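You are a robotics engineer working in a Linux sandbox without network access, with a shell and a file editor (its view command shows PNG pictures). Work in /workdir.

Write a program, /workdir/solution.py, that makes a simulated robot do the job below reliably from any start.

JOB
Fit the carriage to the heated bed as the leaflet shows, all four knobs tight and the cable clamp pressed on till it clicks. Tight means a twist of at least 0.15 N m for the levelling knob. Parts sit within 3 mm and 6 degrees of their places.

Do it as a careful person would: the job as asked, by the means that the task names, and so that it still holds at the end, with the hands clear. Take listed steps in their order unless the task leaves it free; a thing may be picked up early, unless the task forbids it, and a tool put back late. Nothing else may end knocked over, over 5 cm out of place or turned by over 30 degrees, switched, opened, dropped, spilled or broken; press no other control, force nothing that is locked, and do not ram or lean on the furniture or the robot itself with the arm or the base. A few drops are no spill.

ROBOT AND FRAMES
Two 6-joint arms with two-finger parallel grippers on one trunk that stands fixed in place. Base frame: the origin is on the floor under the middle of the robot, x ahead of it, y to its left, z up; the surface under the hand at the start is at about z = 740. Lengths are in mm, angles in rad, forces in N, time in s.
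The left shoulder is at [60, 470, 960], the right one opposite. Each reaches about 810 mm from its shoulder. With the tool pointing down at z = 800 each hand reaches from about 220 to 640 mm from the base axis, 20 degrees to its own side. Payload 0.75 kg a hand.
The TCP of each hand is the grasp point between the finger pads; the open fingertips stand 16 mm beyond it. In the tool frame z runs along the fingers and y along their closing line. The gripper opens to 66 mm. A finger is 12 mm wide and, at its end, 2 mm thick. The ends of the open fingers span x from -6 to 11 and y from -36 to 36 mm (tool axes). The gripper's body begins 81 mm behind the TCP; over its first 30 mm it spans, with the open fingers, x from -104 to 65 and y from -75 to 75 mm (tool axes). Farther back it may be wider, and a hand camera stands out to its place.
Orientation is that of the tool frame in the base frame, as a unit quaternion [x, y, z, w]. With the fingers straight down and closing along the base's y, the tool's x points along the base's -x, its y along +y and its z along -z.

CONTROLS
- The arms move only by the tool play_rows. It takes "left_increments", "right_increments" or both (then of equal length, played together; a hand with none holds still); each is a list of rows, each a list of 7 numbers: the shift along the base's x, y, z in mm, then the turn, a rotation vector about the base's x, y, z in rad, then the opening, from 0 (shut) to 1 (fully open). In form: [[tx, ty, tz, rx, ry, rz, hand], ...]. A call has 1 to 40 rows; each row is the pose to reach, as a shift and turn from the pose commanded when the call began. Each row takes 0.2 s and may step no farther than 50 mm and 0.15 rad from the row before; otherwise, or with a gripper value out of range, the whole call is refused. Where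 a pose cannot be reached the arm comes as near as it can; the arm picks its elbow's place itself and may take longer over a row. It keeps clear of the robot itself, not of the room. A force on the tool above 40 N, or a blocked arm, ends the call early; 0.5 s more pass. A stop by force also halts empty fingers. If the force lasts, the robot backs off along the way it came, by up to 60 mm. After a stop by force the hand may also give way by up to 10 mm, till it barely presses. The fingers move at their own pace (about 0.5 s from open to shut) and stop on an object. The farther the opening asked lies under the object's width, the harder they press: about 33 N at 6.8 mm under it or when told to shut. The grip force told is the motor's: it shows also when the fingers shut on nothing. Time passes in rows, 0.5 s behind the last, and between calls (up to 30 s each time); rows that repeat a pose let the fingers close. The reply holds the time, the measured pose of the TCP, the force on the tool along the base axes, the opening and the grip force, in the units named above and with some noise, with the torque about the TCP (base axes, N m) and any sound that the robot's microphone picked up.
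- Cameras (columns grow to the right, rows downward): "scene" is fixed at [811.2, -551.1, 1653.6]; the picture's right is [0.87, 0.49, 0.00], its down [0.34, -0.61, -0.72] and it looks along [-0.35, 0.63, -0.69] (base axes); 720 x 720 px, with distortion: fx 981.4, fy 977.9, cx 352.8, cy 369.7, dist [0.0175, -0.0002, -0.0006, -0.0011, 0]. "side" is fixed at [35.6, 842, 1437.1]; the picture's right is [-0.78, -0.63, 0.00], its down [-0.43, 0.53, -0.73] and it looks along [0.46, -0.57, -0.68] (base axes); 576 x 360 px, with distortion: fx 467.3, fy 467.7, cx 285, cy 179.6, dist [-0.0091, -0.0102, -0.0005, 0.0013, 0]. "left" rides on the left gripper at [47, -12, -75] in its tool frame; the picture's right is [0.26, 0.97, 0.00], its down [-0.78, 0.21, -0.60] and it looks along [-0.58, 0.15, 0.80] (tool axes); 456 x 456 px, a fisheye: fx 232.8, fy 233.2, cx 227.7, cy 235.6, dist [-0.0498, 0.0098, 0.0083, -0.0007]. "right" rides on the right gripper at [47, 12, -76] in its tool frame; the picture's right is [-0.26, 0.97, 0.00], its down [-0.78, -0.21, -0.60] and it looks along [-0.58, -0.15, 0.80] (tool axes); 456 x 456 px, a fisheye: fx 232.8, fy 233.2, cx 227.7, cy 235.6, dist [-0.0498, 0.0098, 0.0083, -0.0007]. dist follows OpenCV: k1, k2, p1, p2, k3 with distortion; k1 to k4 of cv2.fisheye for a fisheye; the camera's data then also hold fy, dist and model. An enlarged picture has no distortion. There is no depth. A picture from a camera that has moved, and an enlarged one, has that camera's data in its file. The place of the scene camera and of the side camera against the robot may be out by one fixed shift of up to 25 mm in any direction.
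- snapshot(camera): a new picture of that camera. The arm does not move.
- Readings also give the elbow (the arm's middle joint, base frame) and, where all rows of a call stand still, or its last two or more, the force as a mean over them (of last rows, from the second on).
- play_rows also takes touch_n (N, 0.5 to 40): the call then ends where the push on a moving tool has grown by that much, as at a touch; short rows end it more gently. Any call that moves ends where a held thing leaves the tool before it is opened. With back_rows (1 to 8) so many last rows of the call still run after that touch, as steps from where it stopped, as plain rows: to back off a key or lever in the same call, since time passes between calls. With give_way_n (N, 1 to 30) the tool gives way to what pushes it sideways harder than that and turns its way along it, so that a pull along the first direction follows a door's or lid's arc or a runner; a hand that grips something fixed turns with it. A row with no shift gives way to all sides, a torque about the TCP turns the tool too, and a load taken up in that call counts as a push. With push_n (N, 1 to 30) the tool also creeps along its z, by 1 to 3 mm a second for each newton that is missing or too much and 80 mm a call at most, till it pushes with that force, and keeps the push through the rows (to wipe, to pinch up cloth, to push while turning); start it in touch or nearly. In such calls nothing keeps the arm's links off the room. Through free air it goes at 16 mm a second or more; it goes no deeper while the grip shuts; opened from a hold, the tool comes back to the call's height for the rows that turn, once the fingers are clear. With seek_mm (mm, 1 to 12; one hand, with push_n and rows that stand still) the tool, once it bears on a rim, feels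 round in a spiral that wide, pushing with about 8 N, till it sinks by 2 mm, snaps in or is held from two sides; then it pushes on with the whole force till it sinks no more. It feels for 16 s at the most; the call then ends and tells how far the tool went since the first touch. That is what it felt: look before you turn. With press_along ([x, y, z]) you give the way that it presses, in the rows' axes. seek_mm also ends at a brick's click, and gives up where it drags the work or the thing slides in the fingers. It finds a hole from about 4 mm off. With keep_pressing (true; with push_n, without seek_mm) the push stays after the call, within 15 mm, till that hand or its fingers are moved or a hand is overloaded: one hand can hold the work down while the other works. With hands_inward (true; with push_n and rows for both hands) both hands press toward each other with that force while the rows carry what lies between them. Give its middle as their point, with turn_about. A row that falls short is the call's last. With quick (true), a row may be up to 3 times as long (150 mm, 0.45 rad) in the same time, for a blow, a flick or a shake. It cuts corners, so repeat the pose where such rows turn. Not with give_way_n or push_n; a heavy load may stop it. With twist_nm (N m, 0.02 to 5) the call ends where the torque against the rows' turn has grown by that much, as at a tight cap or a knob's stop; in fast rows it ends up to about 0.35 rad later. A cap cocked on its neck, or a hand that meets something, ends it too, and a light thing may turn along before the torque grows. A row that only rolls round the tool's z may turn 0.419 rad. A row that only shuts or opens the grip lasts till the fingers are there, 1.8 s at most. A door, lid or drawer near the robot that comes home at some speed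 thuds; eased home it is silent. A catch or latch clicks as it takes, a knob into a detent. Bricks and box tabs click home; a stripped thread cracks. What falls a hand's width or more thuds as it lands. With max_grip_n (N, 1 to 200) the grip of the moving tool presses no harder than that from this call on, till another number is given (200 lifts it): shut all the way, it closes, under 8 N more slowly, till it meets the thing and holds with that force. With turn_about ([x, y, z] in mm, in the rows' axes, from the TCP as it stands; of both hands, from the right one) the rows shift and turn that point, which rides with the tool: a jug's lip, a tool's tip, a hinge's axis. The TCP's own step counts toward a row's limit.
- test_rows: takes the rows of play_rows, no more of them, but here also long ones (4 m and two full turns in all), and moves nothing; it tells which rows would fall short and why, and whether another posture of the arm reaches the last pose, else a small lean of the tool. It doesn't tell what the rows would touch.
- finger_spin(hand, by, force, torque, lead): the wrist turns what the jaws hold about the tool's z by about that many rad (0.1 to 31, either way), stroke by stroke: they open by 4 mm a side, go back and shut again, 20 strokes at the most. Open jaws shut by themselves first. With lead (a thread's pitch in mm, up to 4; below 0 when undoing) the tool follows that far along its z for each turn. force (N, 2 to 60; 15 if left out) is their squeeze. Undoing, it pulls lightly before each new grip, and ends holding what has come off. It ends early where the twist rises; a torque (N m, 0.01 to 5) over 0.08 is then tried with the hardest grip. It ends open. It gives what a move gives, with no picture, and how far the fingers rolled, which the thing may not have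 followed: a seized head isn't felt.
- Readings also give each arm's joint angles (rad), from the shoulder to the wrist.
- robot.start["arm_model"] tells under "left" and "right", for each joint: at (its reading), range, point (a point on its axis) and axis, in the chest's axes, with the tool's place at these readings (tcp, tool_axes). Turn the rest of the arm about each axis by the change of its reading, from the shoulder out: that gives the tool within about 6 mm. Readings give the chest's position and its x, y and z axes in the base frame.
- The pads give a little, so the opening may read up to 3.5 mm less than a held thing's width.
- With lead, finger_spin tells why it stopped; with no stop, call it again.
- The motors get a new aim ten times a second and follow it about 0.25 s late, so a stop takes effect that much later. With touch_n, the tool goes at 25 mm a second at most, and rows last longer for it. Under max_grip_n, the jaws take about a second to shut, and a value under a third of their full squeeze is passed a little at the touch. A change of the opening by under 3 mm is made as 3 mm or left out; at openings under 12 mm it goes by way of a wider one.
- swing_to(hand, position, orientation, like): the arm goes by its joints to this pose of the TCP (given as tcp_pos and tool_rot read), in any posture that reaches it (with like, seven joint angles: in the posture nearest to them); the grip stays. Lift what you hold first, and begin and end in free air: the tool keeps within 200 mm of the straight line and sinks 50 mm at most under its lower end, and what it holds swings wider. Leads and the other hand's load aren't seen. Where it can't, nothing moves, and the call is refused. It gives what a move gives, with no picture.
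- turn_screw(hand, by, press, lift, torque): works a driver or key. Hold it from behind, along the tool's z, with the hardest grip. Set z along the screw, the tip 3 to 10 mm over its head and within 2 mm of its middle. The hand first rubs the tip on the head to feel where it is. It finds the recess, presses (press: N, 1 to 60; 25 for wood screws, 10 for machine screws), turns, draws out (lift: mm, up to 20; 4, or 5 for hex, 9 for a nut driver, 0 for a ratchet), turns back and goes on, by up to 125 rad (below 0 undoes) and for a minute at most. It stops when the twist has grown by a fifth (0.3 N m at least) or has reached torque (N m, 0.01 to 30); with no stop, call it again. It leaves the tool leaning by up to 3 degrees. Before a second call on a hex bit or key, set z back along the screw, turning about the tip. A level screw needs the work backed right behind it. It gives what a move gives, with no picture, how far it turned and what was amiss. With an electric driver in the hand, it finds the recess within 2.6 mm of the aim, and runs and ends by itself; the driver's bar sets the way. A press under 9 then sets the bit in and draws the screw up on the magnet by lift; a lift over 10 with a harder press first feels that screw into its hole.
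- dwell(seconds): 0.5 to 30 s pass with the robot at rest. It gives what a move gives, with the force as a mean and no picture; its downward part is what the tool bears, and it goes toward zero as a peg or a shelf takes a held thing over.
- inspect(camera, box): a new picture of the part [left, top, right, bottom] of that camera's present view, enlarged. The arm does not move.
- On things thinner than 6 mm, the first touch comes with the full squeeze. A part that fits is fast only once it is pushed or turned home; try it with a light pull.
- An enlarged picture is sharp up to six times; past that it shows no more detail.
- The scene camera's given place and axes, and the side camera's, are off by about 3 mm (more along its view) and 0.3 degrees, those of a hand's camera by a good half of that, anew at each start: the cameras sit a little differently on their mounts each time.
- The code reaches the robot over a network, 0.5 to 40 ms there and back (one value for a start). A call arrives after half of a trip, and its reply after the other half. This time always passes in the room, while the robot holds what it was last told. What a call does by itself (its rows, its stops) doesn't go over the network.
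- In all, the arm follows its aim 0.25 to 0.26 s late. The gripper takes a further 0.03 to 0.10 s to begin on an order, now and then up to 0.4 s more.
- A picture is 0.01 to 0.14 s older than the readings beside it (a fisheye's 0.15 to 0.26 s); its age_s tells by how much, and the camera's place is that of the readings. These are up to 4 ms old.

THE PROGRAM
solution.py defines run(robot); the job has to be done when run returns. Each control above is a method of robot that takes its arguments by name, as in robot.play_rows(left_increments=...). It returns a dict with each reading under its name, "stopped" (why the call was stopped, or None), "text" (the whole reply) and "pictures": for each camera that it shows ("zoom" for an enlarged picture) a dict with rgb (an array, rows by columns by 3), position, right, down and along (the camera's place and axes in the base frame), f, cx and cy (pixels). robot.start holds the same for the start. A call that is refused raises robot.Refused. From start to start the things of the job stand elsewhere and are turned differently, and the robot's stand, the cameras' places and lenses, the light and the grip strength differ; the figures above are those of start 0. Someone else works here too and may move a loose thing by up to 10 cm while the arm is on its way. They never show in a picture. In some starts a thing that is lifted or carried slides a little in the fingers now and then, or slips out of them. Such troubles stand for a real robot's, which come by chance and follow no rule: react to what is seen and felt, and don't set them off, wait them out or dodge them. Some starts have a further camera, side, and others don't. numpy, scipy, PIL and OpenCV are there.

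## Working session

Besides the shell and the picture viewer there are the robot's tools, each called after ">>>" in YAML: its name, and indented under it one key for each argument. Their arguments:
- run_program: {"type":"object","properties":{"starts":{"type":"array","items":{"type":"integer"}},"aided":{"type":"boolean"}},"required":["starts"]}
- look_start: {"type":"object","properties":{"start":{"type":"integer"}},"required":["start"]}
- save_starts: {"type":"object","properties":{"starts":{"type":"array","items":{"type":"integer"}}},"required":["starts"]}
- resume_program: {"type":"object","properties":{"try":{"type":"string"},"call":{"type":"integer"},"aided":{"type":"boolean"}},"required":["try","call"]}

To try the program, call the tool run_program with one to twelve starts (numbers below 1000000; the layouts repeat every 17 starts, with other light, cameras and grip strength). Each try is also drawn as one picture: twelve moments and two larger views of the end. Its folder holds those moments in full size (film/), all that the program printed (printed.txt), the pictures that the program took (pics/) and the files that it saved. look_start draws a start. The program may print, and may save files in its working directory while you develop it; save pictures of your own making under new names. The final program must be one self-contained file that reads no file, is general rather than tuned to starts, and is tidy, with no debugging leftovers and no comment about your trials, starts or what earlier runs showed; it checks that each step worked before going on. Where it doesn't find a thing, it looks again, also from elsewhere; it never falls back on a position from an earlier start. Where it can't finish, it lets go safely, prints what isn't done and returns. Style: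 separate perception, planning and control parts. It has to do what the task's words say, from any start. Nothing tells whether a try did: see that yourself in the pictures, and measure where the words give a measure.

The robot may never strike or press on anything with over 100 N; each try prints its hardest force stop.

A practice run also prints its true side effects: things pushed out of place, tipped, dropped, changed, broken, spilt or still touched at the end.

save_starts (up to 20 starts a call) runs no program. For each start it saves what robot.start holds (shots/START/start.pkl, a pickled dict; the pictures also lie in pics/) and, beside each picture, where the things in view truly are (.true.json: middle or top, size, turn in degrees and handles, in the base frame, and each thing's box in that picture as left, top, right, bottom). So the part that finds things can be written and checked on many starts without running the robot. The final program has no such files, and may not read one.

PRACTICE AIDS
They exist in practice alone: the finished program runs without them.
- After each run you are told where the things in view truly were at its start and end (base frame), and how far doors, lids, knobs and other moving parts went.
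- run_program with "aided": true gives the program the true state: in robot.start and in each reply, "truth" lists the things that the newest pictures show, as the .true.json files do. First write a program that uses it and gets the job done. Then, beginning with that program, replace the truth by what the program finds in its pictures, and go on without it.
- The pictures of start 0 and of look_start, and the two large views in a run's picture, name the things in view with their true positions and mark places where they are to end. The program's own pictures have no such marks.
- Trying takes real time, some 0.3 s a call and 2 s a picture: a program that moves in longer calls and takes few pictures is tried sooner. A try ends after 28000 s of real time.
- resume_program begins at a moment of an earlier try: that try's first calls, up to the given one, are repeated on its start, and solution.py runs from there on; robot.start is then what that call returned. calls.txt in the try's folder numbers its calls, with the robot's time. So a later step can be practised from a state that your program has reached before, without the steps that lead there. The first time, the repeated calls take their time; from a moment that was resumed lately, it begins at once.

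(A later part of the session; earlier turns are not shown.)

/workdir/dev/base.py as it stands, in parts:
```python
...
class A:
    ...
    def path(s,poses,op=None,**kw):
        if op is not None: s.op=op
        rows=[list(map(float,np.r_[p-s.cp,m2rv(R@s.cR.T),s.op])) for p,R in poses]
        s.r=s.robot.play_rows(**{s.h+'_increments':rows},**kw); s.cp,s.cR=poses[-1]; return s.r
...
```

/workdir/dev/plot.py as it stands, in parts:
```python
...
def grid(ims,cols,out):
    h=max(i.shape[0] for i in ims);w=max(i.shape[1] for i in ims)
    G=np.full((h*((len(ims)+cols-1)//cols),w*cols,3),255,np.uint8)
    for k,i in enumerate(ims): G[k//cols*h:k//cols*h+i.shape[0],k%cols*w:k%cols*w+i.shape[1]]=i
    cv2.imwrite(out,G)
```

>>> run_program:
  starts: [162,165,166,168,169,170,171,173,175,177,180,184]
  aided: false

```text
start 162: the program ran to its end; ended at 1301 s after 1012 calls; force stops 0; side effects: none; picture: runs/061_start162/film.png
truly, at the start (base frame, mm): heated bed middle [421.0, 270.0, 758.0], turned -96.0 degrees; bed carriage middle [425.0, 541.0, 752.0], turned -73.0 degrees; silicone spacer middle [314.0, 137.0, 749.0], turned -69.0 degrees; silicone spacer middle [314.0, 91.0, 749.0], turned -64.0 degrees; silicone spacer middle [421.0, -15.0, 749.0], turned -75.0 degrees; silicone spacer middle [383.0, 67.0, 749.0], turned -61.0 degrees; cable clamp middle [514.0, 29.0, 747.0], turned -110.0 degrees; levelling knob middle [424.0, 116.0, 747.0], turned -76.0 degrees; levelling knob middle [437.0, 59.0, 747.0], turned -89.0 degrees; levelling knob middle [500.0, 119.0, 747.0], turned -94.0 degrees; levelling knob middle [562.0, 115.0, 747.0], turned -110.0 degrees; terminal block middle [370.0, -280.0, 750.0], turned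 -90.0 degrees; plug-in relay middle [370.0, -335.0, 751.0], turned -90.0 degrees; leaflet middle [759.0, 292.0, 873.0], turned -77.0 degrees; plug-in relay middle [370.0, -390.0, 751.0], turned -90.0 degrees; main board middle [490.0, -370.0, 752.0], turned -90.0 degrees
truly, at the end (base frame, mm): heated bed middle [416.0, 271.0, 758.0], turned -97.0 degrees; bed carriage middle [403.0, 272.0, 773.0], turned -97.0 degrees; silicone spacer middle [340.0, 352.0, 752.0], turned 110.0 degrees; silicone spacer middle [482.0, 335.0, 752.0], turned -160.0 degrees; silicone spacer middle [323.0, 210.0, 752.0], turned -162.0 degrees; silicone spacer middle [465.0, 193.0, 752.0], turned -111.0 degrees; cable clamp middle [480.0, 263.0, 750.0], turned -97.0 degrees; levelling knob middle [340.0, 352.0, 772.0], turned 66.0 degrees; levelling knob middle [323.0, 209.0, 772.0], turned 43.0 degrees; levelling knob middle [466.0, 193.0, 772.0], turned -158.0 degrees; levelling knob middle [483.0, 336.0, 772.0], turned -46.0 degrees; plug-in relay middle [370.0, -390.0, 751.0], turned -90.0 degrees; plug-in relay middle [370.0, -335.0, 751.0], turned -90.0 degrees; terminal block middle [370.0, -280.0, 750.0], turned -90.0 degrees; main board middle [490.0, -370.0, 752.0], turned -90.0 degrees; controller casing middle [490.0, -530.0, 769.0], turned -90.0 degrees
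The carriage is fitted.

start 165: the program ran to its end; ended at 1341 s after 1042 calls; force stops 0; side effects: none; picture: runs/061_start165/film.png
truly, at the start (base frame, mm): heated bed middle [426.0, 304.0, 758.0], turned -87.0 degrees; bed carriage middle [436.0, 539.0, 752.0], turned -99.0 degrees; silicone spacer middle [369.0, 101.0, 749.0], turned -67.0 degrees; silicone spacer middle [364.0, 40.0, 749.0], turned -88.0 degrees; silicone spacer middle [301.0, -17.0, 749.0], turned -66.0 degrees; silicone spacer middle [374.0, -74.0, 749.0], turned -73.0 degrees; cable clamp middle [409.0, -21.0, 747.0], turned -83.0 degrees; levelling knob middle [415.0, 105.0, 747.0], turned -91.0 degrees; levelling knob middle [314.0, 156.0, 747.0], turned -103.0 degrees; levelling knob middle [525.0, 139.0, 747.0], turned -60.0 degrees; levelling knob middle [477.0, 67.0, 747.0], turned -84.0 degrees; leaflet middle [714.0, 203.0, 873.0], turned -81.0 degrees; terminal block middle [370.0, -280.0, 750.0], turned -90.0 degrees; plug-in relay middle [370.0, -335.0, 751.0], turned -90.0 degrees
truly, at the end (base frame, mm): heated bed middle [418.0, 312.0, 758.0], turned -90.0 degrees; bed carriage middle [404.0, 312.0, 773.0], turned -90.0 degrees; silicone spacer middle [478.0, 239.0, 752.0], turned -111.0 degrees; silicone spacer middle [334.0, 385.0, 752.0], turned 55.0 degrees; silicone spacer middle [478.0, 384.0, 752.0], turned -156.0 degrees; silicone spacer middle [333.0, 241.0, 752.0], turned -156.0 degrees; cable clamp middle [483.0, 312.0, 750.0], turned -91.0 degrees; levelling knob middle [478.0, 384.0, 772.0], turned 111.0 degrees; levelling knob middle [334.0, 384.0, 772.0], turned 20.0 degrees; levelling knob middle [477.0, 240.0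, 772.0], turned 41.0 degrees; levelling knob middle [333.0, 240.0, 772.0], turned 54.0 degrees; plug-in relay middle [370.0, -390.0, 751.0], turned -90.0 degrees; plug-in relay middle [370.0, -335.0, 751.0], turned -90.0 degrees; terminal block middle [370.0, -280.0, 750.0], turned -90.0 degrees; main board middle [490.0, -370.0, 752.0], turned -90.0 degrees; controller casing middle [490.0, -530.0, 769.0], turned -90.0 degrees
The carriage is fitted.

start 166: the program ran to its end; ended at 1438 s after 1122 calls; force stops 0; side effects: none; picture: runs/061_start166/film.png
truly, at the start (base frame, mm): heated bed middle [492.0, 277.0, 758.0], turned -87.0 degrees; bed carriage middle [481.0, 513.0, 752.0], turned -109.0 degrees; silicone spacer middle [388.0, 155.0, 749.0], turned -122.0 degrees; silicone spacer middle [319.0, 51.0, 749.0], turned -96.0 degrees; silicone spacer middle [303.0, 128.0, 749.0], turned -55.0 degrees; silicone spacer middle [424.0, -56.0, 749.0], turned -112.0 degrees; cable clamp middle [501.0, 51.0, 747.0], turned -60.0 degrees; levelling knob middle [339.0, 174.0, 747.0], turned -89.0 degrees; levelling knob middle [426.0, 79.0, 747.0], turned -119.0 degrees; levelling knob middle [523.0, 119.0, 747.0], turned -84.0 degrees; levelling knob middle [586.0, 89.0, 747.0], turned -63.0 degrees; terminal block middle [370.0, -280.0, 750.0], turned -90.0 degrees; plug-in relay middle [370.0, -335.0, 751.0], turned -90.0 degrees
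truly, at the end (base frame, mm): heated bed middle [485.0, 281.0, 758.0], turned -89.0 degrees; bed carriage middle [471.0, 281.0, 773.0], turned -89.0 degrees; silicone spacer middle [545.0, 210.0, 752.0], turned -157.0 degrees; silicone spacer middle [543.0, 354.0, 752.0], turned 172.0 degrees; silicone spacer middle [399.0, 352.0, 752.0], turned 99.0 degrees; silicone spacer middle [401.0, 208.0, 752.0], turned 158.0 degrees; cable clamp middle [550.0, 282.0, 750.0], turned -89.0 degrees; levelling knob middle [398.0, 352.0, 772.0], turned 83.0 degrees; levelling knob middle [401.0, 208.0, 772.0], turned 19.0 degrees; levelling knob middle [545.0, 210.0, 772.0], turned -39.0 degrees; levelling knob middle [542.0, 354.0, 772.0], turned -9.0 degrees; plug-in relay middle [370.0, -390.0, 751.0], turned -90.0 degrees; plug-in relay middle [370.0, -335.0, 751.0], turned -90.0 degrees; terminal block middle [370.0, -280.0, 750.0], turned -90.0 degrees; main board middle [490.0, -370.0, 752.0], turned -90.0 degrees; controller casing middle [490.0, -530.0, 769.0], turned -90.0 degrees
The carriage is fitted.

start 168: the program ran to its end; ended at 1489 s after 1181 calls; force stops 0; side effects: none; picture: runs/061_start168/film.png
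truly, at the start (base frame, mm): heated bed middle [413.0, 300.0, 758.0], turned -79.0 degrees; bed carriage middle [461.0, 560.0, 752.0], turned -108.0 degrees; silicone spacer middle [306.0, 114.0, 749.0], turned -102.0 degrees; silicone spacer middle [372.0, 70.0, 749.0], turned -86.0 degrees; silicone spacer middle [300.0, 33.0, 749.0], turned -85.0 degrees; silicone spacer middle [434.0, -12.0, 749.0], turned -97.0 degrees; cable clamp middle [534.0, -30.0, 747.0], turned -112.0 degrees; levelling knob middle [434.0, 120.0, 747.0], turned -78.0 degrees; levelling knob middle [428.0, 46.0, 747.0], turned -98.0 degrees; levelling knob middle [573.0, 188.0, 747.0], turned -89.0 degrees; levelling knob middle [507.0, 53.0, 747.0], turned -117.0 degrees; terminal block middle [370.0, -280.0, 750.0], turned -90.0 degrees; plug-in relay middle [370.0, -335.0, 751.0], turned -90.0 degrees; plug-in relay middle [370.0, -390.0, 751.0], turned -90.0 degrees; main board middle [490.0, -370.0, 752.0], turned -90.0 degrees; leaflet middle [785.0, 226.0, 873.0], turned -79.0 degrees
truly, at the end (base frame, mm): heated bed middle [404.0, 308.0, 758.0], turned -83.0 degrees; bed carriage middle [391.0, 307.0, 773.0], turned -83.0 degrees; silicone spacer middle [310.0, 369.0, 752.0], turned 63.0 degrees; silicone spacer middle [471.0, 244.0, 752.0], turned -148.0 degrees; silicone spacer middle [454.0, 387.0, 752.0], turned -167.0 degrees; silicone spacer middle [329.0, 226.0, 752.0], turned 176.0 degrees; cable clamp middle [468.0, 316.0, 750.0], turned -83.0 degrees; levelling knob middle [310.0, 369.0, 772.0], turned 39.0 degrees; levelling knob middle [328.0, 226.0, 772.0], turned 54.0 degrees; levelling knob middle [471.0, 244.0, 772.0], turned -84.0 degrees; levelling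 knob middle [453.0, 387.0, 772.0], turned -37.0 degrees; plug-in relay middle [370.0, -390.0, 751.0], turned -90.0 degrees; plug-in relay middle [370.0, -335.0, 751.0], turned -90.0 degrees; terminal block middle [370.0, -280.0, 750.0], turned -90.0 degrees; main board middle [490.0, -370.0, 752.0], turned -90.0 degrees; controller casing middle [490.0, -530.0, 769.0], turned -90.0 degrees
The carriage is fitted.

start 169: the program ran to its end; ended at 1281 s after 1009 calls; force stops 0; side effects: none; picture: runs/061_start169/film.png
truly, at the start (base frame, mm): heated bed middle [472.0, 296.0, 758.0], turned -98.0 degrees; bed carriage middle [481.0, 538.0, 752.0], turned -83.0 degrees; silicone spacer middle [314.0, 170.0, 749.0], turned -112.0 degrees; silicone spacer middle [354.0, 66.0, 749.0], turned -120.0 degrees; silicone spacer middle [440.0, -43.0, 749.0], turned -109.0 degrees; silicone spacer middle [300.0, -11.0, 749.0], turned -120.0 degrees; cable clamp middle [478.0, 55.0, 747.0], turned -87.0 degrees; levelling knob middle [421.0, 110.0, 747.0], turned -86.0 degrees; levelling knob middle [410.0, 23.0, 747.0], turned -109.0 degrees; levelling knob middle [541.0, 113.0, 747.0], turned -98.0 degrees; levelling knob middle [604.0, 112.0, 747.0], turned -102.0 degrees; terminal block middle [370.0, -280.0, 750.0], turned -90.0 degrees; plug-in relay middle [370.0, -335.0, 751.0], turned -90.0 degrees; plug-in relay middle [370.0, -390.0, 751.0], turned -90.0 degrees; main board middle [490.0, -370.0, 752.0], turned -90.0 degrees
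truly, at the end (base frame, mm): heated bed middle [465.0, 299.0, 758.0], turned -100.0 degrees; bed carriage middle [452.0, 301.0, 773.0], turned -100.0 degrees; silicone spacer middle [511.0, 218.0, 752.0], turned -165.0 degrees; silicone spacer middle [394.0, 385.0, 752.0], turned 55.0 degrees; silicone spacer middle [536.0, 360.0, 752.0], turned -3.0 degrees; silicone spacer middle [370.0, 243.0, 752.0], turned 58.0 degrees; cable clamp middle [529.0, 288.0, 750.0], turned -100.0 degrees; levelling knob middle [394.0, 384.0, 772.0], turned 51.0 degrees; levelling knob middle [369.0, 243.0, 772.0], turned 40.0 degrees; levelling knob middle [511.0, 218.0, 772.0], turned -178.0 degrees; levelling knob middle [536.0, 359.0, 772.0], turned -61.0 degrees; plug-in relay middle [370.0, -390.0, 751.0], turned -90.0 degrees; plug-in relay middle [370.0, -335.0, 751.0], turned -90.0 degrees; terminal block middle [370.0, -280.0, 750.0], turned -90.0 degrees; main board middle [490.0, -370.0, 752.0], turned -90.0 degrees; controller casing middle [490.0, -530.0, 769.0], turned -90.0 degrees
The carriage is fitted.

start 170: the program ran to its end; ended at 1526 s after 1203 calls; force stops 1, the hardest at 46 N; side effects: none; picture: runs/061_start170/film.png
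truly, at the start (base frame, mm): heated bed middle [503.0, 302.0, 758.0], turned -94.0 degrees; bed carriage middle [386.0, 532.0, 752.0], turned -99.0 degrees; silicone spacer middle [313.0, 166.0, 749.0], turned -112.0 degrees; silicone spacer middle [434.0, -3.0, 749.0], turned -124.0 degrees; silicone spacer middle [320.0, 82.0, 749.0], turned -88.0 degrees; silicone spacer middle [449.0, -89.0, 749.0], turned -85.0 degrees; cable clamp middle [488.0, -34.0, 747.0], turned -107.0 degrees; levelling knob middle [412.0, 145.0, 747.0], turned -99.0 degrees; levelling knob middle [445.0, 56.0, 747.0], turned -111.0 degrees; levelling knob middle [580.0, 148.0, 747.0], turned -74.0 degrees; levelling knob middle [564.0, 17.0, 747.0], turned -63.0 degrees; terminal block middle [370.0, -280.0, 750.0], turned -90.0 degrees; plug-in relay middle [370.0, -335.0, 751.0], turned -90.0 degrees
truly, at the end (base frame, mm): heated bed middle [498.0, 307.0, 758.0], turned -96.0 degrees; bed carriage middle [485.0, 308.0, 773.0], turned -96.0 degrees; silicone spacer middle [550.0, 231.0, 752.0], turned -164.0 degrees; silicone spacer middle [564.0, 374.0, 752.0], turned -29.0 degrees; silicone spacer middle [420.0, 388.0, 752.0], turned 109.0 degrees; silicone spacer middle [407.0, 244.0, 752.0], turned 152.0 degrees; cable clamp middle [563.0, 301.0, 750.0], turned -95.0 degrees; levelling knob middle [420.0, 387.0, 772.0], turned 24.0 degrees; levelling knob middle [564.0, 373.0, 772.0], turned 29.0 degrees; levelling knob middle [550.0, 230.0, 772.0], turned -147.0 degrees; levelling knob middle [406.0, 244.0, 772.0], turned 155.0 degrees; plug-in relay middle [370.0, -390.0, 751.0], turned -90.0 degrees; plug-in relay middle [370.0, -335.0, 751.0], turned -90.0 degrees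; terminal block middle [370.0, -280.0, 750.0], turned -90.0 degrees; main board middle [490.0, -370.0, 752.0], turned -90.0 degrees; controller casing middle [490.0, -530.0, 769.0], turned -90.0 degrees
The carriage is fitted.

start 171: the program ran to its end; ended at 1410 s after 1108 calls; force stops 0; side effects: none; picture: runs/061_start171/film.png
truly, at the start (base frame, mm): heated bed middle [516.0, 291.0, 758.0], turned -94.0 degrees; bed carriage middle [383.0, 510.0, 752.0], turned -76.0 degrees; silicone spacer middle [317.0, 120.0, 749.0], turned -86.0 degrees; silicone spacer middle [304.0, 82.0, 749.0], turned -76.0 degrees; silicone spacer middle [427.0, -25.0, 749.0], turned -109.0 degrees; silicone spacer middle [351.0, -54.0, 749.0], turned -126.0 degrees; cable clamp middle [546.0, -42.0, 747.0], turned -104.0 degrees; levelling knob middle [409.0, 117.0, 747.0], turned -73.0 degrees; levelling knob middle [347.0, 168.0, 747.0], turned -75.0 degrees; levelling knob middle [489.0, 123.0, 747.0], turned -99.0 degrees; levelling knob middle [589.0, 141.0, 747.0], turned -68.0 degrees; terminal block middle [370.0, -280.0, 750.0], turned -90.0 degrees; plug-in relay middle [370.0, -335.0, 751.0], turned -90.0 degrees; plug-in relay middle [370.0, -390.0, 751.0], turned -90.0 degrees; main board middle [490.0, -370.0, 752.0], turned -90.0 degrees; leaflet middle [803.0, 314.0, 873.0], turned -77.0 degrees
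truly, at the end (base frame, mm): heated bed middle [508.0, 296.0, 758.0], turned -96.0 degrees; bed carriage middle [495.0, 297.0, 773.0], turned -96.0 degrees; silicone spacer middle [560.0, 219.0, 752.0], turned -165.0 degrees; silicone spacer middle [431.0, 376.0, 752.0], turned 107.0 degrees; silicone spacer middle [574.0, 362.0, 752.0], turned 15.0 degrees; silicone spacer middle [416.0, 233.0, 752.0], turned 115.0 degrees; cable clamp middle [572.0, 290.0, 750.0], turned -96.0 degrees; levelling knob middle [416.0, 233.0, 772.0], turned 64.0 degrees; levelling knob middle [430.0, 376.0, 772.0], turned 66.0 degrees; levelling knob middle [573.0, 362.0, 772.0], turned 80.0 degrees; levelling knob middle [560.0, 219.0, 772.0], turned -131.0 degrees; plug-in relay middle [370.0, -390.0, 751.0], turned -90.0 degrees; plug-in relay middle [370.0, -335.0, 751.0], turned -90.0 degrees; terminal block middle [370.0, -280.0, 750.0], turned -90.0 degrees; main board middle [490.0, -370.0, 752.0], turned -90.0 degrees; controller casing middle [490.0, -530.0, 769.0], turned -90.0 degrees
The carriage is fitted.

start 173: the program ran to its end; ended at 1504 s after 1186 calls; force stops 0; side effects: none; picture: runs/061_start173/film.png
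truly, at the start (base frame, mm): heated bed middle [470.0, 287.0, 758.0], turned -89.0 degrees; bed carriage middle [452.0, 516.0, 752.0], turned -127.0 degrees; silicone spacer middle [467.0, 120.0, 749.0], turned -54.0 degrees; silicone spacer middle [387.0, 44.0, 749.0], turned -123.0 degrees; silicone spacer middle [367.0, -11.0, 749.0], turned -107.0 degrees; silicone spacer middle [371.0, -87.0, 749.0], turned -106.0 degrees; cable clamp middle [459.0, -89.0, 747.0], turned -71.0 degrees; levelling knob middle [411.0, 119.0, 747.0], turned -103.0 degrees; levelling knob middle [446.0, 32.0, 747.0], turned -94.0 degrees; levelling knob middle [533.0, 123.0, 747.0], turned -61.0 degrees; levelling knob middle [576.0, 36.0, 747.0], turned -70.0 degrees; terminal block middle [370.0, -280.0, 750.0], turned -90.0 degrees; plug-in relay middle [370.0, -335.0, 751.0], turned -90.0 degrees; plug-in relay middle [370.0, -390.0, 751.0], turned -90.0 degrees; main board middle [490.0, -370.0, 752.0], turned -90.0 degrees
truly, at the end (base frame, mm): heated bed middle [460.0, 292.0, 758.0], turned -91.0 degrees; bed carriage middle [447.0, 293.0, 773.0], turned -91.0 degrees; silicone spacer middle [518.0, 219.0, 752.0], turned -113.0 degrees; silicone spacer middle [376.0, 366.0, 752.0], turned 53.0 degrees; silicone spacer middle [520.0, 363.0, 752.0], turned -157.0 degrees; silicone spacer middle [374.0, 222.0, 752.0], turned 157.0 degrees; cable clamp middle [525.0, 291.0, 750.0], turned -91.0 degrees; levelling knob middle [376.0, 366.0, 772.0], turned 27.0 degrees; levelling knob middle [520.0, 363.0, 772.0], turned -48.0 degrees; levelling knob middle [518.0, 219.0, 772.0], turned 54.0 degrees; levelling knob middle [374.0, 222.0, 772.0], turned 132.0 degrees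; plug-in relay middle [370.0, -390.0, 751.0], turned -90.0 degrees; plug-in relay middle [370.0, -335.0, 751.0], turned -90.0 degrees; terminal block middle [370.0, -280.0, 750.0], turned -90.0 degrees; controller casing middle [490.0, -530.0, 769.0], turned -90.0 degrees; main board middle [490.0, -370.0, 752.0], turned -90.0 degrees
The carriage is fitted.

start 175: the program ran to its end; ended at 1464 s after 1141 calls; force stops 0; side effects: none; picture: runs/061_start175/film.png
truly, at the start (base frame, mm): heated bed middle [443.0, 281.0, 758.0], turned -92.0 degrees; bed carriage middle [427.0, 555.0, 752.0], turned -91.0 degrees; silicone spacer middle [334.0, 125.0, 749.0], turned -115.0 degrees; silicone spacer middle [336.0, 70.0, 749.0], turned -125.0 degrees; silicone spacer middle [402.0, -9.0, 749.0], turned -102.0 degrees; silicone spacer middle [303.0, 6.0, 749.0], turned -80.0 degrees; cable clamp middle [444.0, -44.0, 747.0], turned -107.0 degrees; levelling knob middle [423.0, 143.0, 747.0], turned -82.0 degrees; levelling knob middle [426.0, 55.0, 747.0], turned -57.0 degrees; levelling knob middle [595.0, 231.0, 747.0], turned -110.0 degrees; levelling knob middle [511.0, 135.0, 747.0], turned -85.0 degrees; terminal block middle [370.0, -280.0, 750.0], turned -90.0 degrees; plug-in relay middle [370.0, -335.0, 751.0], turned -90.0 degrees; plug-in relay middle [370.0, -390.0, 751.0], turned -90.0 degrees; main board middle [490.0, -370.0, 752.0], turned -90.0 degrees; leaflet middle [752.0, 155.0, 873.0], turned -93.0 degrees
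truly, at the end (base frame, mm): heated bed middle [434.0, 286.0, 758.0], turned -93.0 degrees; bed carriage middle [420.0, 286.0, 773.0], turned -93.0 degrees; silicone spacer middle [488.0, 211.0, 752.0], turned -161.0 degrees; silicone spacer middle [354.0, 363.0, 752.0], turned 66.0 degrees; silicone spacer middle [497.0, 354.0, 752.0], turned 57.0 degrees; silicone spacer middle [345.0, 219.0, 752.0], turned 109.0 degrees; cable clamp middle [498.0, 282.0, 750.0], turned -93.0 degrees; levelling knob middle [353.0, 363.0, 772.0], turned 45.0 degrees; levelling knob middle [344.0, 219.0, 772.0], turned 93.0 degrees; levelling knob middle [497.0, 354.0, 772.0], turned 60.0 degrees; levelling knob middle [488.0, 210.0, 772.0], turned 29.0 degrees; plug-in relay middle [370.0, -390.0, 751.0], turned -90.0 degrees; plug-in relay middle [370.0, -335.0, 751.0], turned -90.0 degrees; terminal block middle [370.0, -280.0, 750.0], turned -90.0 degrees; main board middle [490.0, -370.0, 752.0], turned -90.0 degrees; controller casing middle [490.0, -530.0, 769.0], turned -90.0 degrees
The carriage is fitted.

start 177: the program ran to its end; ended at 1437 s after 1114 calls; force stops 0; side effects: none; picture: runs/061_start177/film.png
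truly, at the start (base frame, mm): heated bed middle [422.0, 272.0, 758.0], turned -86.0 degrees; bed carriage middle [390.0, 538.0, 752.0], turned -114.0 degrees; silicone spacer middle [386.0, 110.0, 749.0], turned -86.0 degrees; silicone spacer middle [340.0, 91.0, 749.0], turned -78.0 degrees; silicone spacer middle [445.0, -37.0, 749.0], turned -69.0 degrees; silicone spacer middle [307.0, -59.0, 749.0], turned -102.0 degrees; cable clamp middle [542.0, -39.0, 747.0], turned -60.0 degrees; levelling knob middle [434.0, 122.0, 747.0], turned -78.0 degrees; levelling knob middle [434.0, 44.0, 747.0], turned -78.0 degrees; levelling knob middle [551.0, 103.0, 747.0], turned -79.0 degrees; levelling knob middle [494.0, 28.0, 747.0], turned -87.0 degrees; terminal block middle [370.0, -280.0, 750.0], turned -90.0 degrees; plug-in relay middle [370.0, -335.0, 751.0], turned -90.0 degrees; leaflet middle [732.0, 183.0, 873.0], turned -80.0 degrees; plug-in relay middle [370.0, -390.0, 751.0], turned -90.0 degrees; main board middle [490.0, -370.0, 752.0], turned -90.0 degrees
truly, at the end (base frame, mm): heated bed middle [415.0, 275.0, 758.0], turned -88.0 degrees; bed carriage middle [401.0, 275.0, 773.0], turned -88.0 degrees; silicone spacer middle [476.0, 205.0, 752.0], turned -128.0 degrees; silicone spacer middle [328.0, 344.0, 752.0], turned 80.0 degrees; silicone spacer middle [472.0, 349.0, 752.0], turned 23.0 degrees; silicone spacer middle [332.0, 201.0, 752.0], turned 115.0 degrees; cable clamp middle [480.0, 277.0, 750.0], turned -89.0 degrees; levelling knob middle [476.0, 204.0, 772.0], turned 43.0 degrees; levelling knob middle [328.0, 344.0, 772.0], turned 44.0 degrees; levelling knob middle [472.0, 348.0, 772.0], turned -20.0 degrees; levelling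 knob middle [332.0, 201.0, 772.0], turned 160.0 degrees; plug-in relay middle [370.0, -390.0, 751.0], turned -90.0 degrees; plug-in relay middle [370.0, -335.0, 751.0], turned -90.0 degrees; terminal block middle [370.0, -280.0, 750.0], turned -90.0 degrees; main board middle [490.0, -370.0, 752.0], turned -90.0 degrees; controller casing middle [490.0, -530.0, 769.0], turned -90.0 degrees
The carriage is fitted.

start 180: the program ran to its end; ended at 1451 s after 1154 calls; force stops 0; side effects: none; picture: runs/061_start180/film.png
truly, at the start (base frame, mm): heated bed middle [413.0, 277.0, 758.0], turned -88.0 degrees; bed carriage middle [376.0, 536.0, 752.0], turned -95.0 degrees; silicone spacer middle [339.0, 129.0, 749.0], turned -60.0 degrees; silicone spacer middle [309.0, 39.0, 749.0], turned -115.0 degrees; silicone spacer middle [395.0, 2.0, 749.0], turned -74.0 degrees; silicone spacer middle [369.0, 91.0, 749.0], turned -108.0 degrees; cable clamp middle [515.0, -19.0, 747.0], turned -106.0 degrees; levelling knob middle [432.0, 105.0, 747.0], turned -93.0 degrees; levelling knob middle [452.0, 36.0, 747.0], turned -81.0 degrees; levelling knob middle [590.0, 237.0, 747.0], turned -71.0 degrees; levelling knob middle [604.0, 72.0, 747.0], turned -54.0 degrees; terminal block middle [370.0, -280.0, 750.0], turned -90.0 degrees; plug-in relay middle [370.0, -335.0, 751.0], turned -90.0 degrees; plug-in relay middle [370.0, -390.0, 751.0], turned -90.0 degrees; main board middle [490.0, -370.0, 752.0], turned -90.0 degrees
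truly, at the end (base frame, mm): heated bed middle [407.0, 282.0, 758.0], turned -91.0 degrees; bed carriage middle [394.0, 281.0, 773.0], turned -91.0 degrees; silicone spacer middle [464.0, 209.0, 752.0], turned -114.0 degrees; silicone spacer middle [468.0, 352.0, 752.0], turned 154.0 degrees; silicone spacer middle [321.0, 211.0, 752.0], turned 111.0 degrees; silicone spacer middle [324.0, 355.0, 752.0], turned 52.0 degrees; cable clamp middle [472.0, 280.0, 750.0], turned -91.0 degrees; levelling knob middle [464.0, 208.0, 772.0], turned 23.0 degrees; levelling knob middle [468.0, 352.0, 772.0], turned 118.0 degrees; levelling knob middle [324.0, 356.0, 772.0], turned 53.0 degrees; levelling knob middle [320.0, 212.0, 772.0], turned 162.0 degrees; plug-in relay middle [370.0, -390.0, 751.0], turned -90.0 degrees; plug-in relay middle [370.0, -335.0, 751.0], turned -90.0 degrees; terminal block middle [370.0, -280.0, 750.0], turned -90.0 degrees; main board middle [490.0, -370.0, 752.0], turned -90.0 degrees; controller casing middle [490.0, -530.0, 769.0], turned -90.0 degrees
The carriage is fitted.

start 184: the program ran to its end; ended at 1444 s after 1126 calls; force stops 0; side effects: none; picture: runs/061_start184/film.png
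truly, at the start (base frame, mm): heated bed middle [488.0, 266.0, 758.0], turned -91.0 degrees; bed carriage middle [434.0, 550.0, 752.0], turned -108.0 degrees; silicone spacer middle [287.0, 135.0, 749.0], turned -95.0 degrees; silicone spacer middle [393.0, 145.0, 749.0], turned -102.0 degrees; silicone spacer middle [366.0, 1.0, 749.0], turned -59.0 degrees; silicone spacer middle [307.0, 86.0, 749.0], turned -109.0 degrees; cable clamp middle [530.0, -53.0, 747.0], turned -113.0 degrees; levelling knob middle [345.0, 156.0, 747.0], turned -77.0 degrees; levelling knob middle [419.0, 15.0, 747.0], turned -90.0 degrees; levelling knob middle [426.0, 94.0, 747.0], turned -105.0 degrees; levelling knob middle [533.0, 9.0, 747.0], turned -102.0 degrees; terminal block middle [370.0, -280.0, 750.0], turned -90.0 degrees; plug-in relay middle [370.0, -335.0, 751.0], turned -90.0 degrees; plug-in relay middle [370.0, -390.0, 751.0], turned -90.0 degrees
truly, at the end (base frame, mm): heated bed middle [479.0, 270.0, 758.0], turned -93.0 degrees; bed carriage middle [466.0, 271.0, 773.0], turned -93.0 degrees; silicone spacer middle [398.0, 346.0, 752.0], turned 90.0 degrees; silicone spacer middle [535.0, 196.0, 752.0], turned -146.0 degrees; silicone spacer middle [391.0, 202.0, 752.0], turned 110.0 degrees; silicone spacer middle [542.0, 339.0, 752.0], turned 154.0 degrees; cable clamp middle [544.0, 267.0, 750.0], turned -93.0 degrees; levelling knob middle [398.0, 346.0, 772.0], turned 48.0 degrees; levelling knob middle [391.0, 203.0, 772.0], turned 74.0 degrees; levelling knob middle [535.0, 195.0, 772.0], turned 13.0 degrees; levelling knob middle [542.0, 339.0, 772.0], turned -43.0 degrees; plug-in relay middle [370.0, -390.0, 751.0], turned -90.0 degrees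; plug-in relay middle [370.0, -335.0, 751.0], turned -90.0 degrees; terminal block middle [370.0, -280.0, 750.0], turned -90.0 degrees; main board middle [490.0, -370.0, 752.0], turned -90.0 degrees; controller casing middle [490.0, -530.0, 769.0], turned -90.0 degrees
The carriage is fitted.
```

```bash
cd /workdir && md5sum solution.py dev/versions/v7.py runs/061_start170/solution.py
ls runs/061_start170 runs/061_start170/film
cat > dev/t95.py <<'EOF'
import numpy as np
# true end poses of run 061: bed (x,y,z,turn), carriage, clamp, spacers, knobs
D={
162:((416,271,758,-97),(403,272,773,-97),(480,263,750,-97),[(340,352),(482,335),(323,210),(465,193)],[(340,352),(323,209),(466,193),(483,336)],(421,270,-96)),
165:((418,312,758,-90),(404,312,773,-90),(483,312,750,-91),[(478,239),(334,385),(478,384),(333,241)],[(478,384),(334,384),(477,240),(333,240)],(426,304,-87)),
166:((485,281,758,-89),(471,281,773,-89),(550,282,750,-89),[(545,210),(543,354),(399,352),(401,208)],[(398,352),(401,208),(545,210),(542,354)],(492,277,-87)),
168:((404,308,758,-83),(391,307,773,-83),(468,316,750,-83),[(310,369),(471,244),(454,387),(329,226)],[(310,369),(328,226),(471,244),(453,387)],(413,300,-79)),
169:((465,299,758,-100),(452,301,773,-100),(529,288,750,-100),[(511,218),(394,385),(536,360),(370,243)],[(394,384),(369,243),(511,218),(536,359)],(472,296,-98)),
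170:((498,307,758,-96),(485,308,773,-96),(563,301,750,-95),[(550,231),(564,374),(420,388),(407,244)],[(420,387),(564,373),(550,230),(406,244)],(503,302,-94)),
171:((508,296,758,-96),(495,297,773,-96),(572,290,750,-96),[(560,219),(431,376),(574,362),(416,233)],[(416,233),(430,376),(573,362),(560,219)],(516,291,-94)),
173:((460,292,758,-91),(447,293,773,-91),(525,291,750,-91),[(518,219),(376,366),(520,363),(374,222)],[(376,366),(520,363),(518,219),(374,222)],(470,287,-89)),
175:((434,286,758,-93),(420,286,773,-93),(498,282,750,-93),[(488,211),(354,363),(497,354),(345,219)],[(353,363),(344,219),(497,354),(488,210)],(443,281,-92)),
177:((415,275,758,-88),(401,275,773,-88),(480,277,750,-89),[(476,205),(328,344),(472,349),(332,201)],[(476,204),(328,344),(472,348),(332,201)],(422,272,-86)),
180:((407,282,758,-91),(394,281,773,-91),(472,280,750,-91),[(464,209),(468,352),(321,211),(324,355)],[(464,208),(468,352),(324,356),(320,212)],(413,277,-88)),
184:((479,270,758,-93),(466,271,773,-93),(544,267,750,-93),[(398,346),(535,196),(391,202),(542,339)],[(398,346),(391,203),(535,195),(542,339)],(488,266,-91)),
}
for s,(bed,car,cl,sp,kn,b0) in D.items():
    a=np.radians(bed[3]+90); R=np.array([[np.cos(a),-np.sin(a)],[np.sin(a),np.cos(a)]])
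    loc=lambda p:(np.array(p[:2],float)-bed[:2])@R
    studs=np.array([[x-13.3,y] for x in(-72,72) for y in(-72,72)])
    off=lambda ps:max(np.linalg.norm(studs-loc(p),axis=1).min() for p in ps)
    print(s,'carriage',loc(car).round(1),car[3]-bed[3],'clamp',loc(cl).round(1),cl[3]-bed[3],'spacers %.1f knobs %.1f'%(off(sp),off(kn)),'bed slid %.0f mm %d deg'%(np.hypot(bed[0]-b0[0],bed[1]-b0[1]),bed[3]-b0[2]))
EOF
python3 dev/t95.py
```

```text
239ef2159c52f93076492fa4f231f472  solution.py
239ef2159c52f93076492fa4f231f472  dev/versions/v7.py
239ef2159c52f93076492fa4f231f472  runs/061_start170/solution.py
runs/061_start170:
calls.txt
film
film.png
pics
printed.txt
solution.py

runs/061_start170/film:
00_0s.png
01_65s.png
02_106s.png
03_174s.png
04_247s.png
05_378s.png
06_527s.png
07_766s.png
08_902s.png
09_1112s.png
10_1303s.png
11_1526s.png
162 carriage [-13.   -0.6] 0 clamp [64.5 -0.1] 0 spacers 1.1 knobs 1.0 bed slid 5 mm -1 deg
165 carriage [-14.   0.] 0 clamp [65.  0.] -1 spacers 1.6 knobs 1.3 bed slid 11 mm -3 deg
166 carriage [-14.    0.2] 0 clamp [65.  -0.1] 0 spacers 0.7 knobs 0.7 bed slid 8 mm -2 deg
168 carriage [-13.    0.6] 0 clamp [64.5  0.1] 0 spacers 0.9 knobs 0.6 bed slid 12 mm -4 deg
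169 carriage [-13.1  -0.3] 0 clamp [64.9  0.3] 0 spacers 1.5 knobs 1.0 bed slid 8 mm -2 deg
170 carriage [-13.   -0.4] 0 clamp [65.3  0.8] 1 spacers 2.1 knobs 1.4 bed slid 7 mm -2 deg
171 carriage [-13.   -0.4] 0 clamp [64.3  0.7] 0 spacers 1.4 knobs 1.4 bed slid 9 mm -2 deg
173 carriage [-13.    0.8] 0 clamp [65.   0.1] 0 spacers 0.7 knobs 0.7 bed slid 11 mm -2 deg
175 carriage [-14.   -0.7] 0 clamp [64.1 -0.6] 0 spacers 1.6 knobs 1.3 bed slid 10 mm -1 deg
177 carriage [-14.    0.5] 0 clamp [65.  -0.3] -1 spacers 1.0 knobs 1.3 bed slid 8 mm -2 deg
180 carriage [-13.   -1.2] 0 clamp [65.  -0.9] 0 spacers 1.4 knobs 1.4 bed slid 8 mm -3 deg
184 carriage [-13.    0.3] 0 clamp [65.1  0.4] 0 spacers 1.5 knobs 1.1 bed slid 10 mm -2 deg
```

View /workdir/runs/061_start170/film.png

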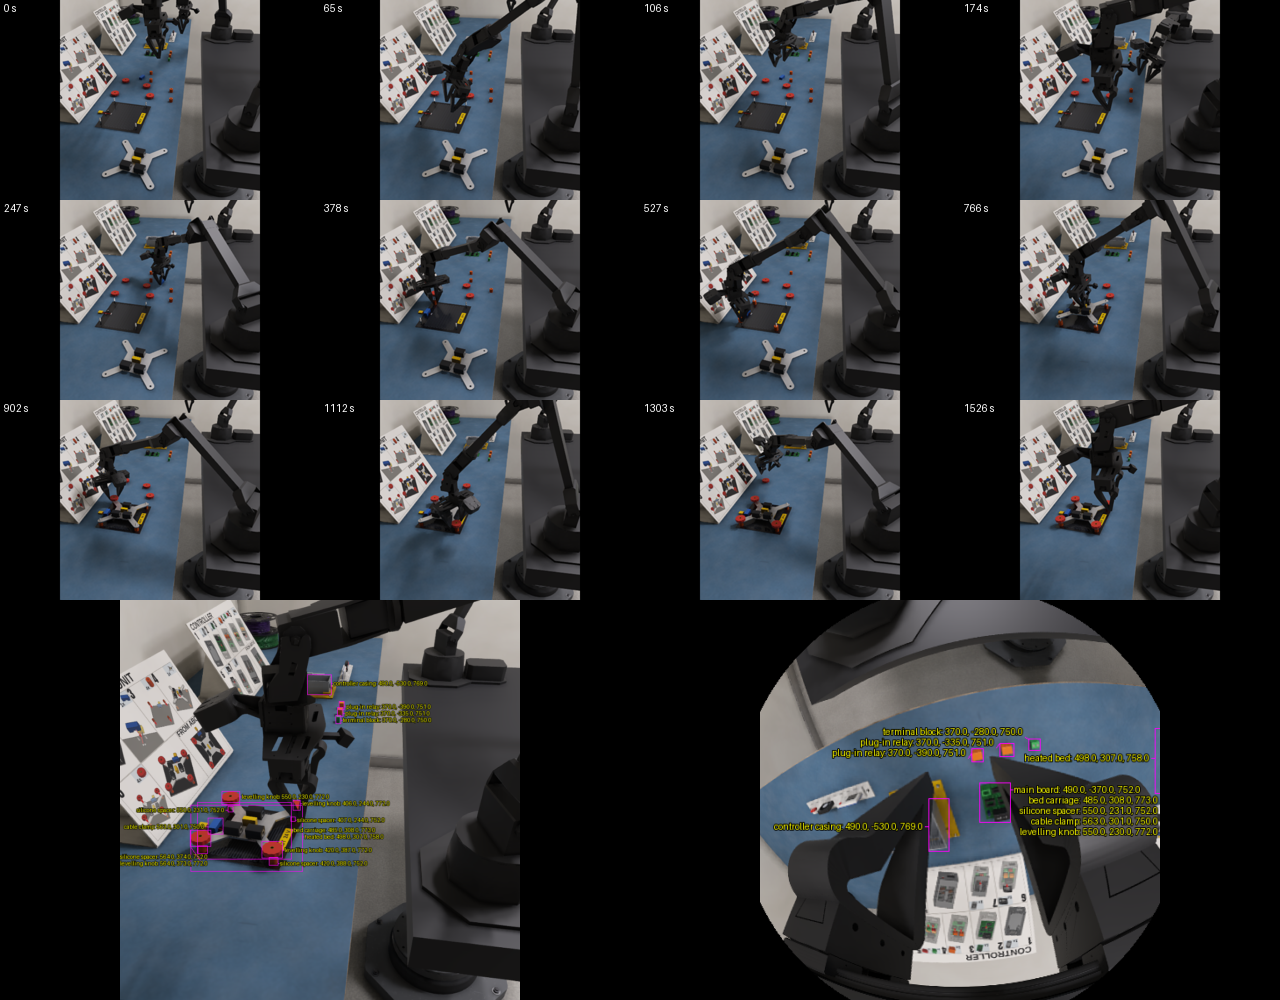

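```bash
cd /workdir && python3 - <<'EOF'
L=[l.split() for l in open('runs/061_start170/calls.txt')]
c={'play_rows':'p','swing_to':'S','dwell':'d','snapshot':'o'}
out=[];t0=0
rows=[(int(l[0]),float(l[1]),c.get(l[3],l[3])) for l in L]
# runs of like calls
i=0;s=''
while i<len(rows):
    j=i
    while j<len(rows) and rows[j][2]==rows[i][2]: j+=1
    if rows[i][2] in 'pS': s+=f"{rows[i][0]}:{rows[i][2]}{j-i} "
    elif rows[i][2]=='o': s+='| '
    i=j
print(s)
print()
# nudges that took longer than usual and were followed by a relax
for a,b,d in zip(rows,rows[1:],rows[2:]):
    if b[2]=='p' and d[2]=='S' and a[2]=='p' and b[1]-a[1]<1.6: print(b[0],b[1],round(b[1]-a[1],1),end='; ')
EOF
```

```text
1:S2 3:p2 | 8:p2 | 12:p1 | 15:p1 | 19:p1 | 22:p1 | 25:p1 | 28:p1 | 31:p1 | 34:p1 | 37:p1 | 40:p2 | 44:p1 | 53:p1 | 59:p1 | 62:p2 | 67:p1 | 71:p1 | 75:p1 | 79:p1 | 83:p1 | 87:p1 | 91:p1 | 95:p1 | 99:p1 | 103:p1 | 107:p11 120:p16 136:S1 137:p5 | 145:p12 159:p1 | 163:p9 | 175:S19 194:p1 | 198:S1 199:p2 | 204:p1 | 208:p6 214:S6 220:p2 | 225:p1 | 229:p10 241:p1 | 245:p3 | 251:S25 276:p7 285:p9 | 297:S1 298:p2 | 303:p1 | 307:p8 317:p2 | 322:p5 | 330:S25 355:p8 365:p6 | 374:S1 375:p2 | 380:p2 | 385:p12 399:p1 | 403:p6 | 412:S18 430:p6 438:p8 | 449:S1 450:p2 | 455:p2 | 460:p9 471:p12 483:S1 484:p5 | 492:p27 521:p2 | 526:p6 | 535:S22 | 560:p1 563:p1 | 567:p6 | 576:S18 594:p7 603:p5 | 611:S1 612:p2 | 617:p1 | 621:p15 | 638:p1 | 642:p4 | 649:S25 674:p5 | 682:S1 683:p2 | 688:p1 | 692:p8 702:p1 | 706:p8 | 717:S19 | 739:S1 740:p2 | 745:p1 | 749:p9 760:p8 770:p7 779:p4 785:p4 791:p5 798:p4 804:p3 807:S10 817:p1 820:p2 | 825:p9 836:p2 | 841:p4 | 848:S15 | 866:S1 867:p2 | | 874:p14 890:p4 896:p4 902:p5 909:p4 915:p5 922:p3 925:S5 930:p1 933:p2 | 938:p7 947:p2 | 952:p6 | 961:S14 | 978:S1 979:p2 | 984:p1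 | 988:p10 1000:p4 1006:p4 1012:p4 1018:p4 1024:p4 1030:p5 1037:p3 1040:S8 1048:p1 1051:p2 | 1056:p9 1067:p16 1083:S1 1084:p3 | 1090:p10 1102:p1 | 1106:p5 | 1114:S14 | 1131:S1 1132:p2 | 1137:p1 | 1141:p11 1154:p8 1164:p4 1170:p4 1176:p4 1182:p4 1188:p5 1193:S5 1198:p1 1201:p3 

135 215.2 0.9; 213 300.9 0.9; 482 585.5 0.9; 1082 1334.8 1.0; 
```

```bash
cd /workdir && python3 - <<'EOF'
import glob,cv2,sys
sys.path.insert(0,'dev')
from plot import grid
ims=[]
for d in sorted(glob.glob('runs/061_start*')):
    im=cv2.imread(sorted(glob.glob(d+'/film/*.png'))[-1])
    h,w=im.shape[:2]
    im=cv2.resize(im,(400,int(400*h/w)),interpolation=cv2.INTER_AREA)
    im=cv2.copyMakeBorder(im,0,max(0,400-im.shape[0]),0,0,cv2.BORDER_CONSTANT)[:400]
    for c,t in (((255,255,255),3),((0,0,0),1)): cv2.putText(im,d[-3:],(4,18),0,.6,c,t)
    ims.append(im)
grid(ims,4,'v/ends061.png')
EOF
```

```text
(no output)
```

View /workdir/v/ends061.png

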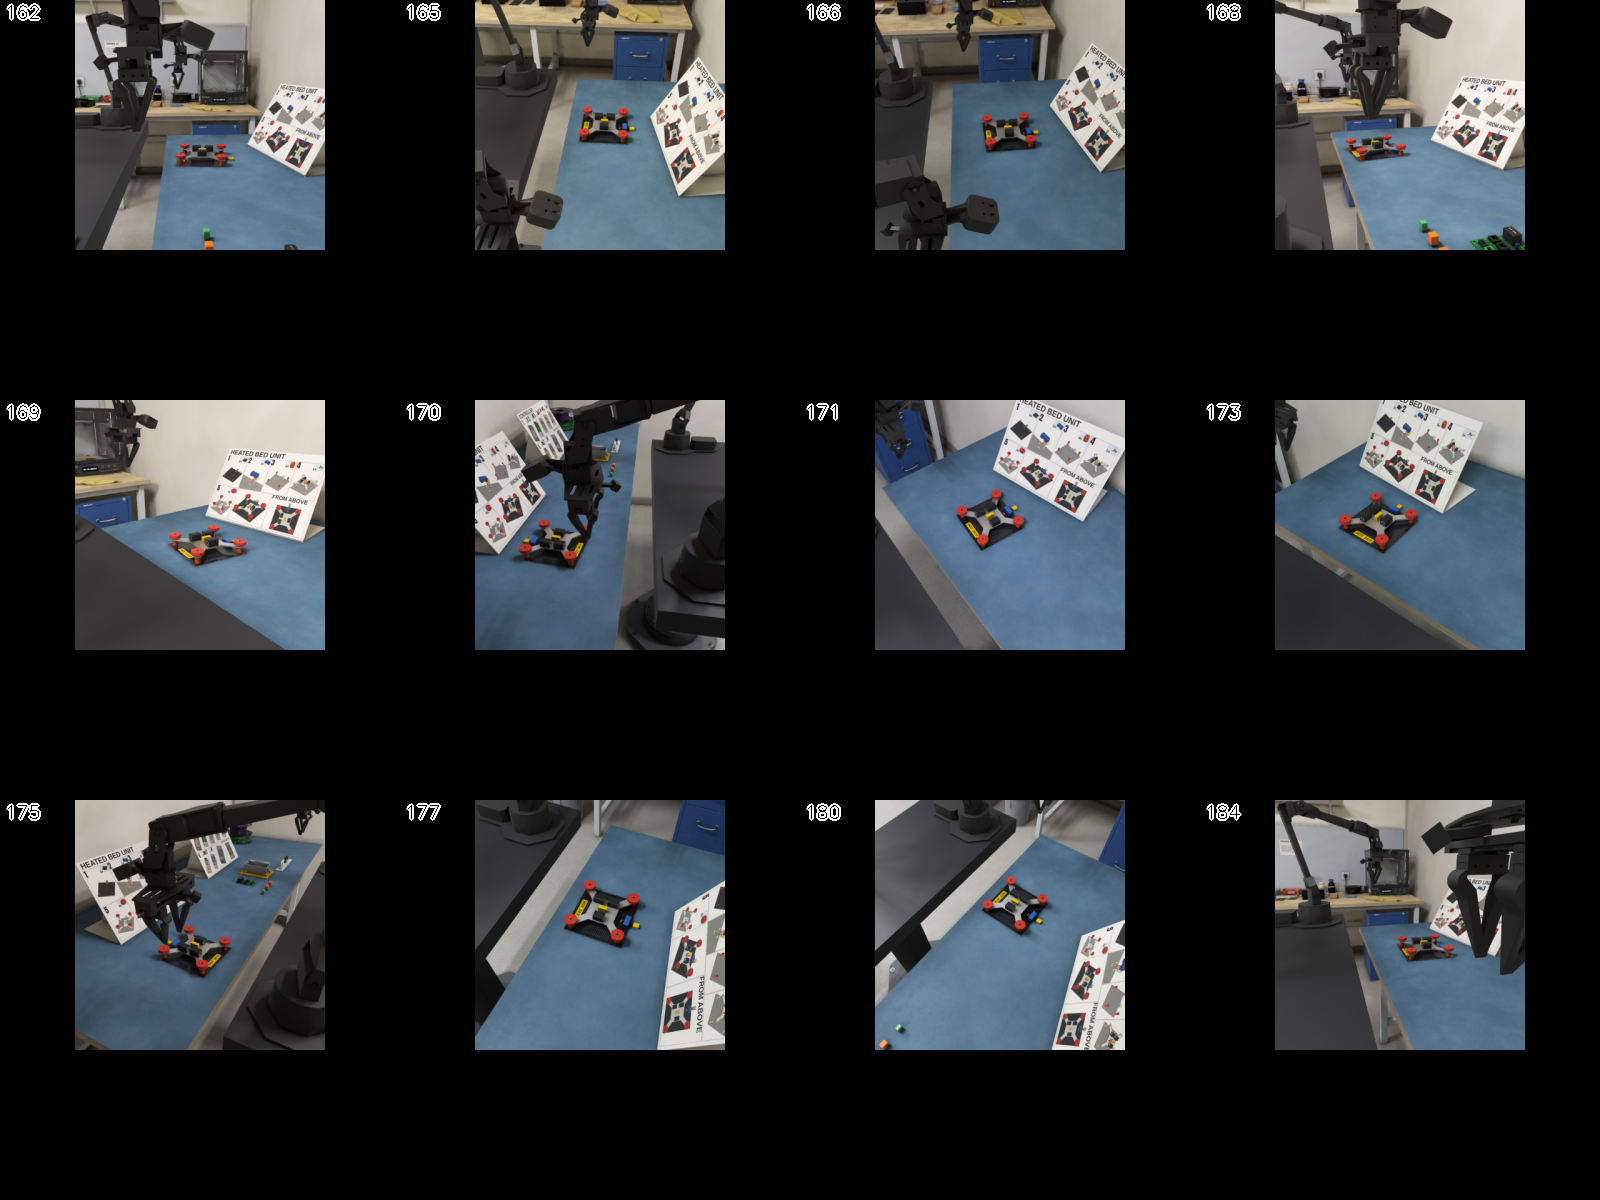

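```bash
cd /workdir && cat > solution.py <<'EOF'
def run(robot):
    print(robot.start["stopped"])
    print(robot.start["text"])
EOF
```

```text
(no output)
```

>>> resume_program:
  try: "061_start170"
  call: 219

```text
start 170: the program ran to its end; ended at 305 s after 0 calls; force stops 0; side effects: none; picture: runs/062_start170/film.png
truly, at the start (base frame, mm): heated bed middle [503.0, 302.0, 758.0], turned -94.0 degrees; bed carriage middle [386.0, 532.0, 752.0], turned -99.0 degrees; silicone spacer middle [313.0, 166.0, 749.0], turned -112.0 degrees; silicone spacer middle [434.0, -3.0, 749.0], turned -124.0 degrees; silicone spacer middle [320.0, 82.0, 749.0], turned -88.0 degrees; silicone spacer middle [449.0, -89.0, 749.0], turned -85.0 degrees; cable clamp middle [488.0, -34.0, 747.0], turned -107.0 degrees; levelling knob middle [412.0, 145.0, 747.0], turned -99.0 degrees; levelling knob middle [445.0, 56.0, 747.0], turned -111.0 degrees; levelling knob middle [580.0, 148.0, 747.0], turned -74.0 degrees; levelling knob middle [564.0, 17.0, 747.0], turned -63.0 degrees; terminal block middle [370.0, -280.0, 750.0], turned -90.0 degrees; plug-in relay middle [370.0, -335.0, 751.0], turned -90.0 degrees
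truly, at the end (base frame, mm): heated bed middle [502.0, 302.0, 758.0], turned -94.0 degrees; bed carriage middle [386.0, 532.0, 752.0], turned -99.0 degrees; silicone spacer middle [313.0, 166.0, 749.0], turned -112.0 degrees; silicone spacer middle [434.0, -3.0, 749.0], turned -124.0 degrees; silicone spacer middle [320.0, 82.0, 749.0], turned -88.0 degrees; silicone spacer middle [449.0, -89.0, 749.0], turned -85.0 degrees; cable clamp middle [567.0, 297.0, 750.0], turned -94.0 degrees; levelling knob middle [412.0, 145.0, 747.0], turned -99.0 degrees; levelling knob middle [445.0, 56.0, 747.0], turned -111.0 degrees; levelling knob middle [580.0, 148.0, 747.0], turned -74.0 degrees; levelling knob middle [564.0, 17.0, 747.0], turned -63.0 degrees; leaflet middle [739.0, 163.0, 873.0], turned -93.0 degrees; plug-in relay middle [370.0, -390.0, 751.0], turned -90.0 degrees; plug-in relay middle [370.0, -335.0, 751.0], turned -90.0 degrees; terminal block middle [370.0, -280.0, 750.0], turned -90.0 degrees; main board middle [490.0, -370.0, 752.0], turned -90.0 degrees
None
clock: 305.3
left_tcp_pos: [564.2, 294.0, 773.1]
left_tool_rot: [0.045, 0.999, 0.011, 0.014]
left_ft_force: [-10.9, 4.0, -1.1]
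left_ft_torque: [-0.01, -0.33, -0.03]
left_grip_width: 0.0
left_grasp_force: 22.1
left_joint angles: [0.346, 0.85, 0.0, 1.206, -0.031, 1.066, 0.271]
left_elbow: [309.0, 380.0, 1112.9]
right_tcp_pos: [271.2, -389.0, 1022.8]
right_tool_rot: [0.0, 0.999, 0.052, -0.01]
right_ft_force: [0.7, 0.0, -0.3]
right_ft_torque: [0.0, 0.0, 0.0]
right_grip_width: 31.6
right_grasp_force: 0.0
right_joint angles: [0.272, -0.442, 0.0, 2.131, 0.106, 1.447, 0.258]
right_elbow: [-11.9, -490.0, 1257.1]
chest position: [0.1, -0.1, 960.0]
chest axes: [[1.0, 0.0, 0.0], [0.0, 1.0, 0.0], [0.0, 0.0, 1.0]]
```

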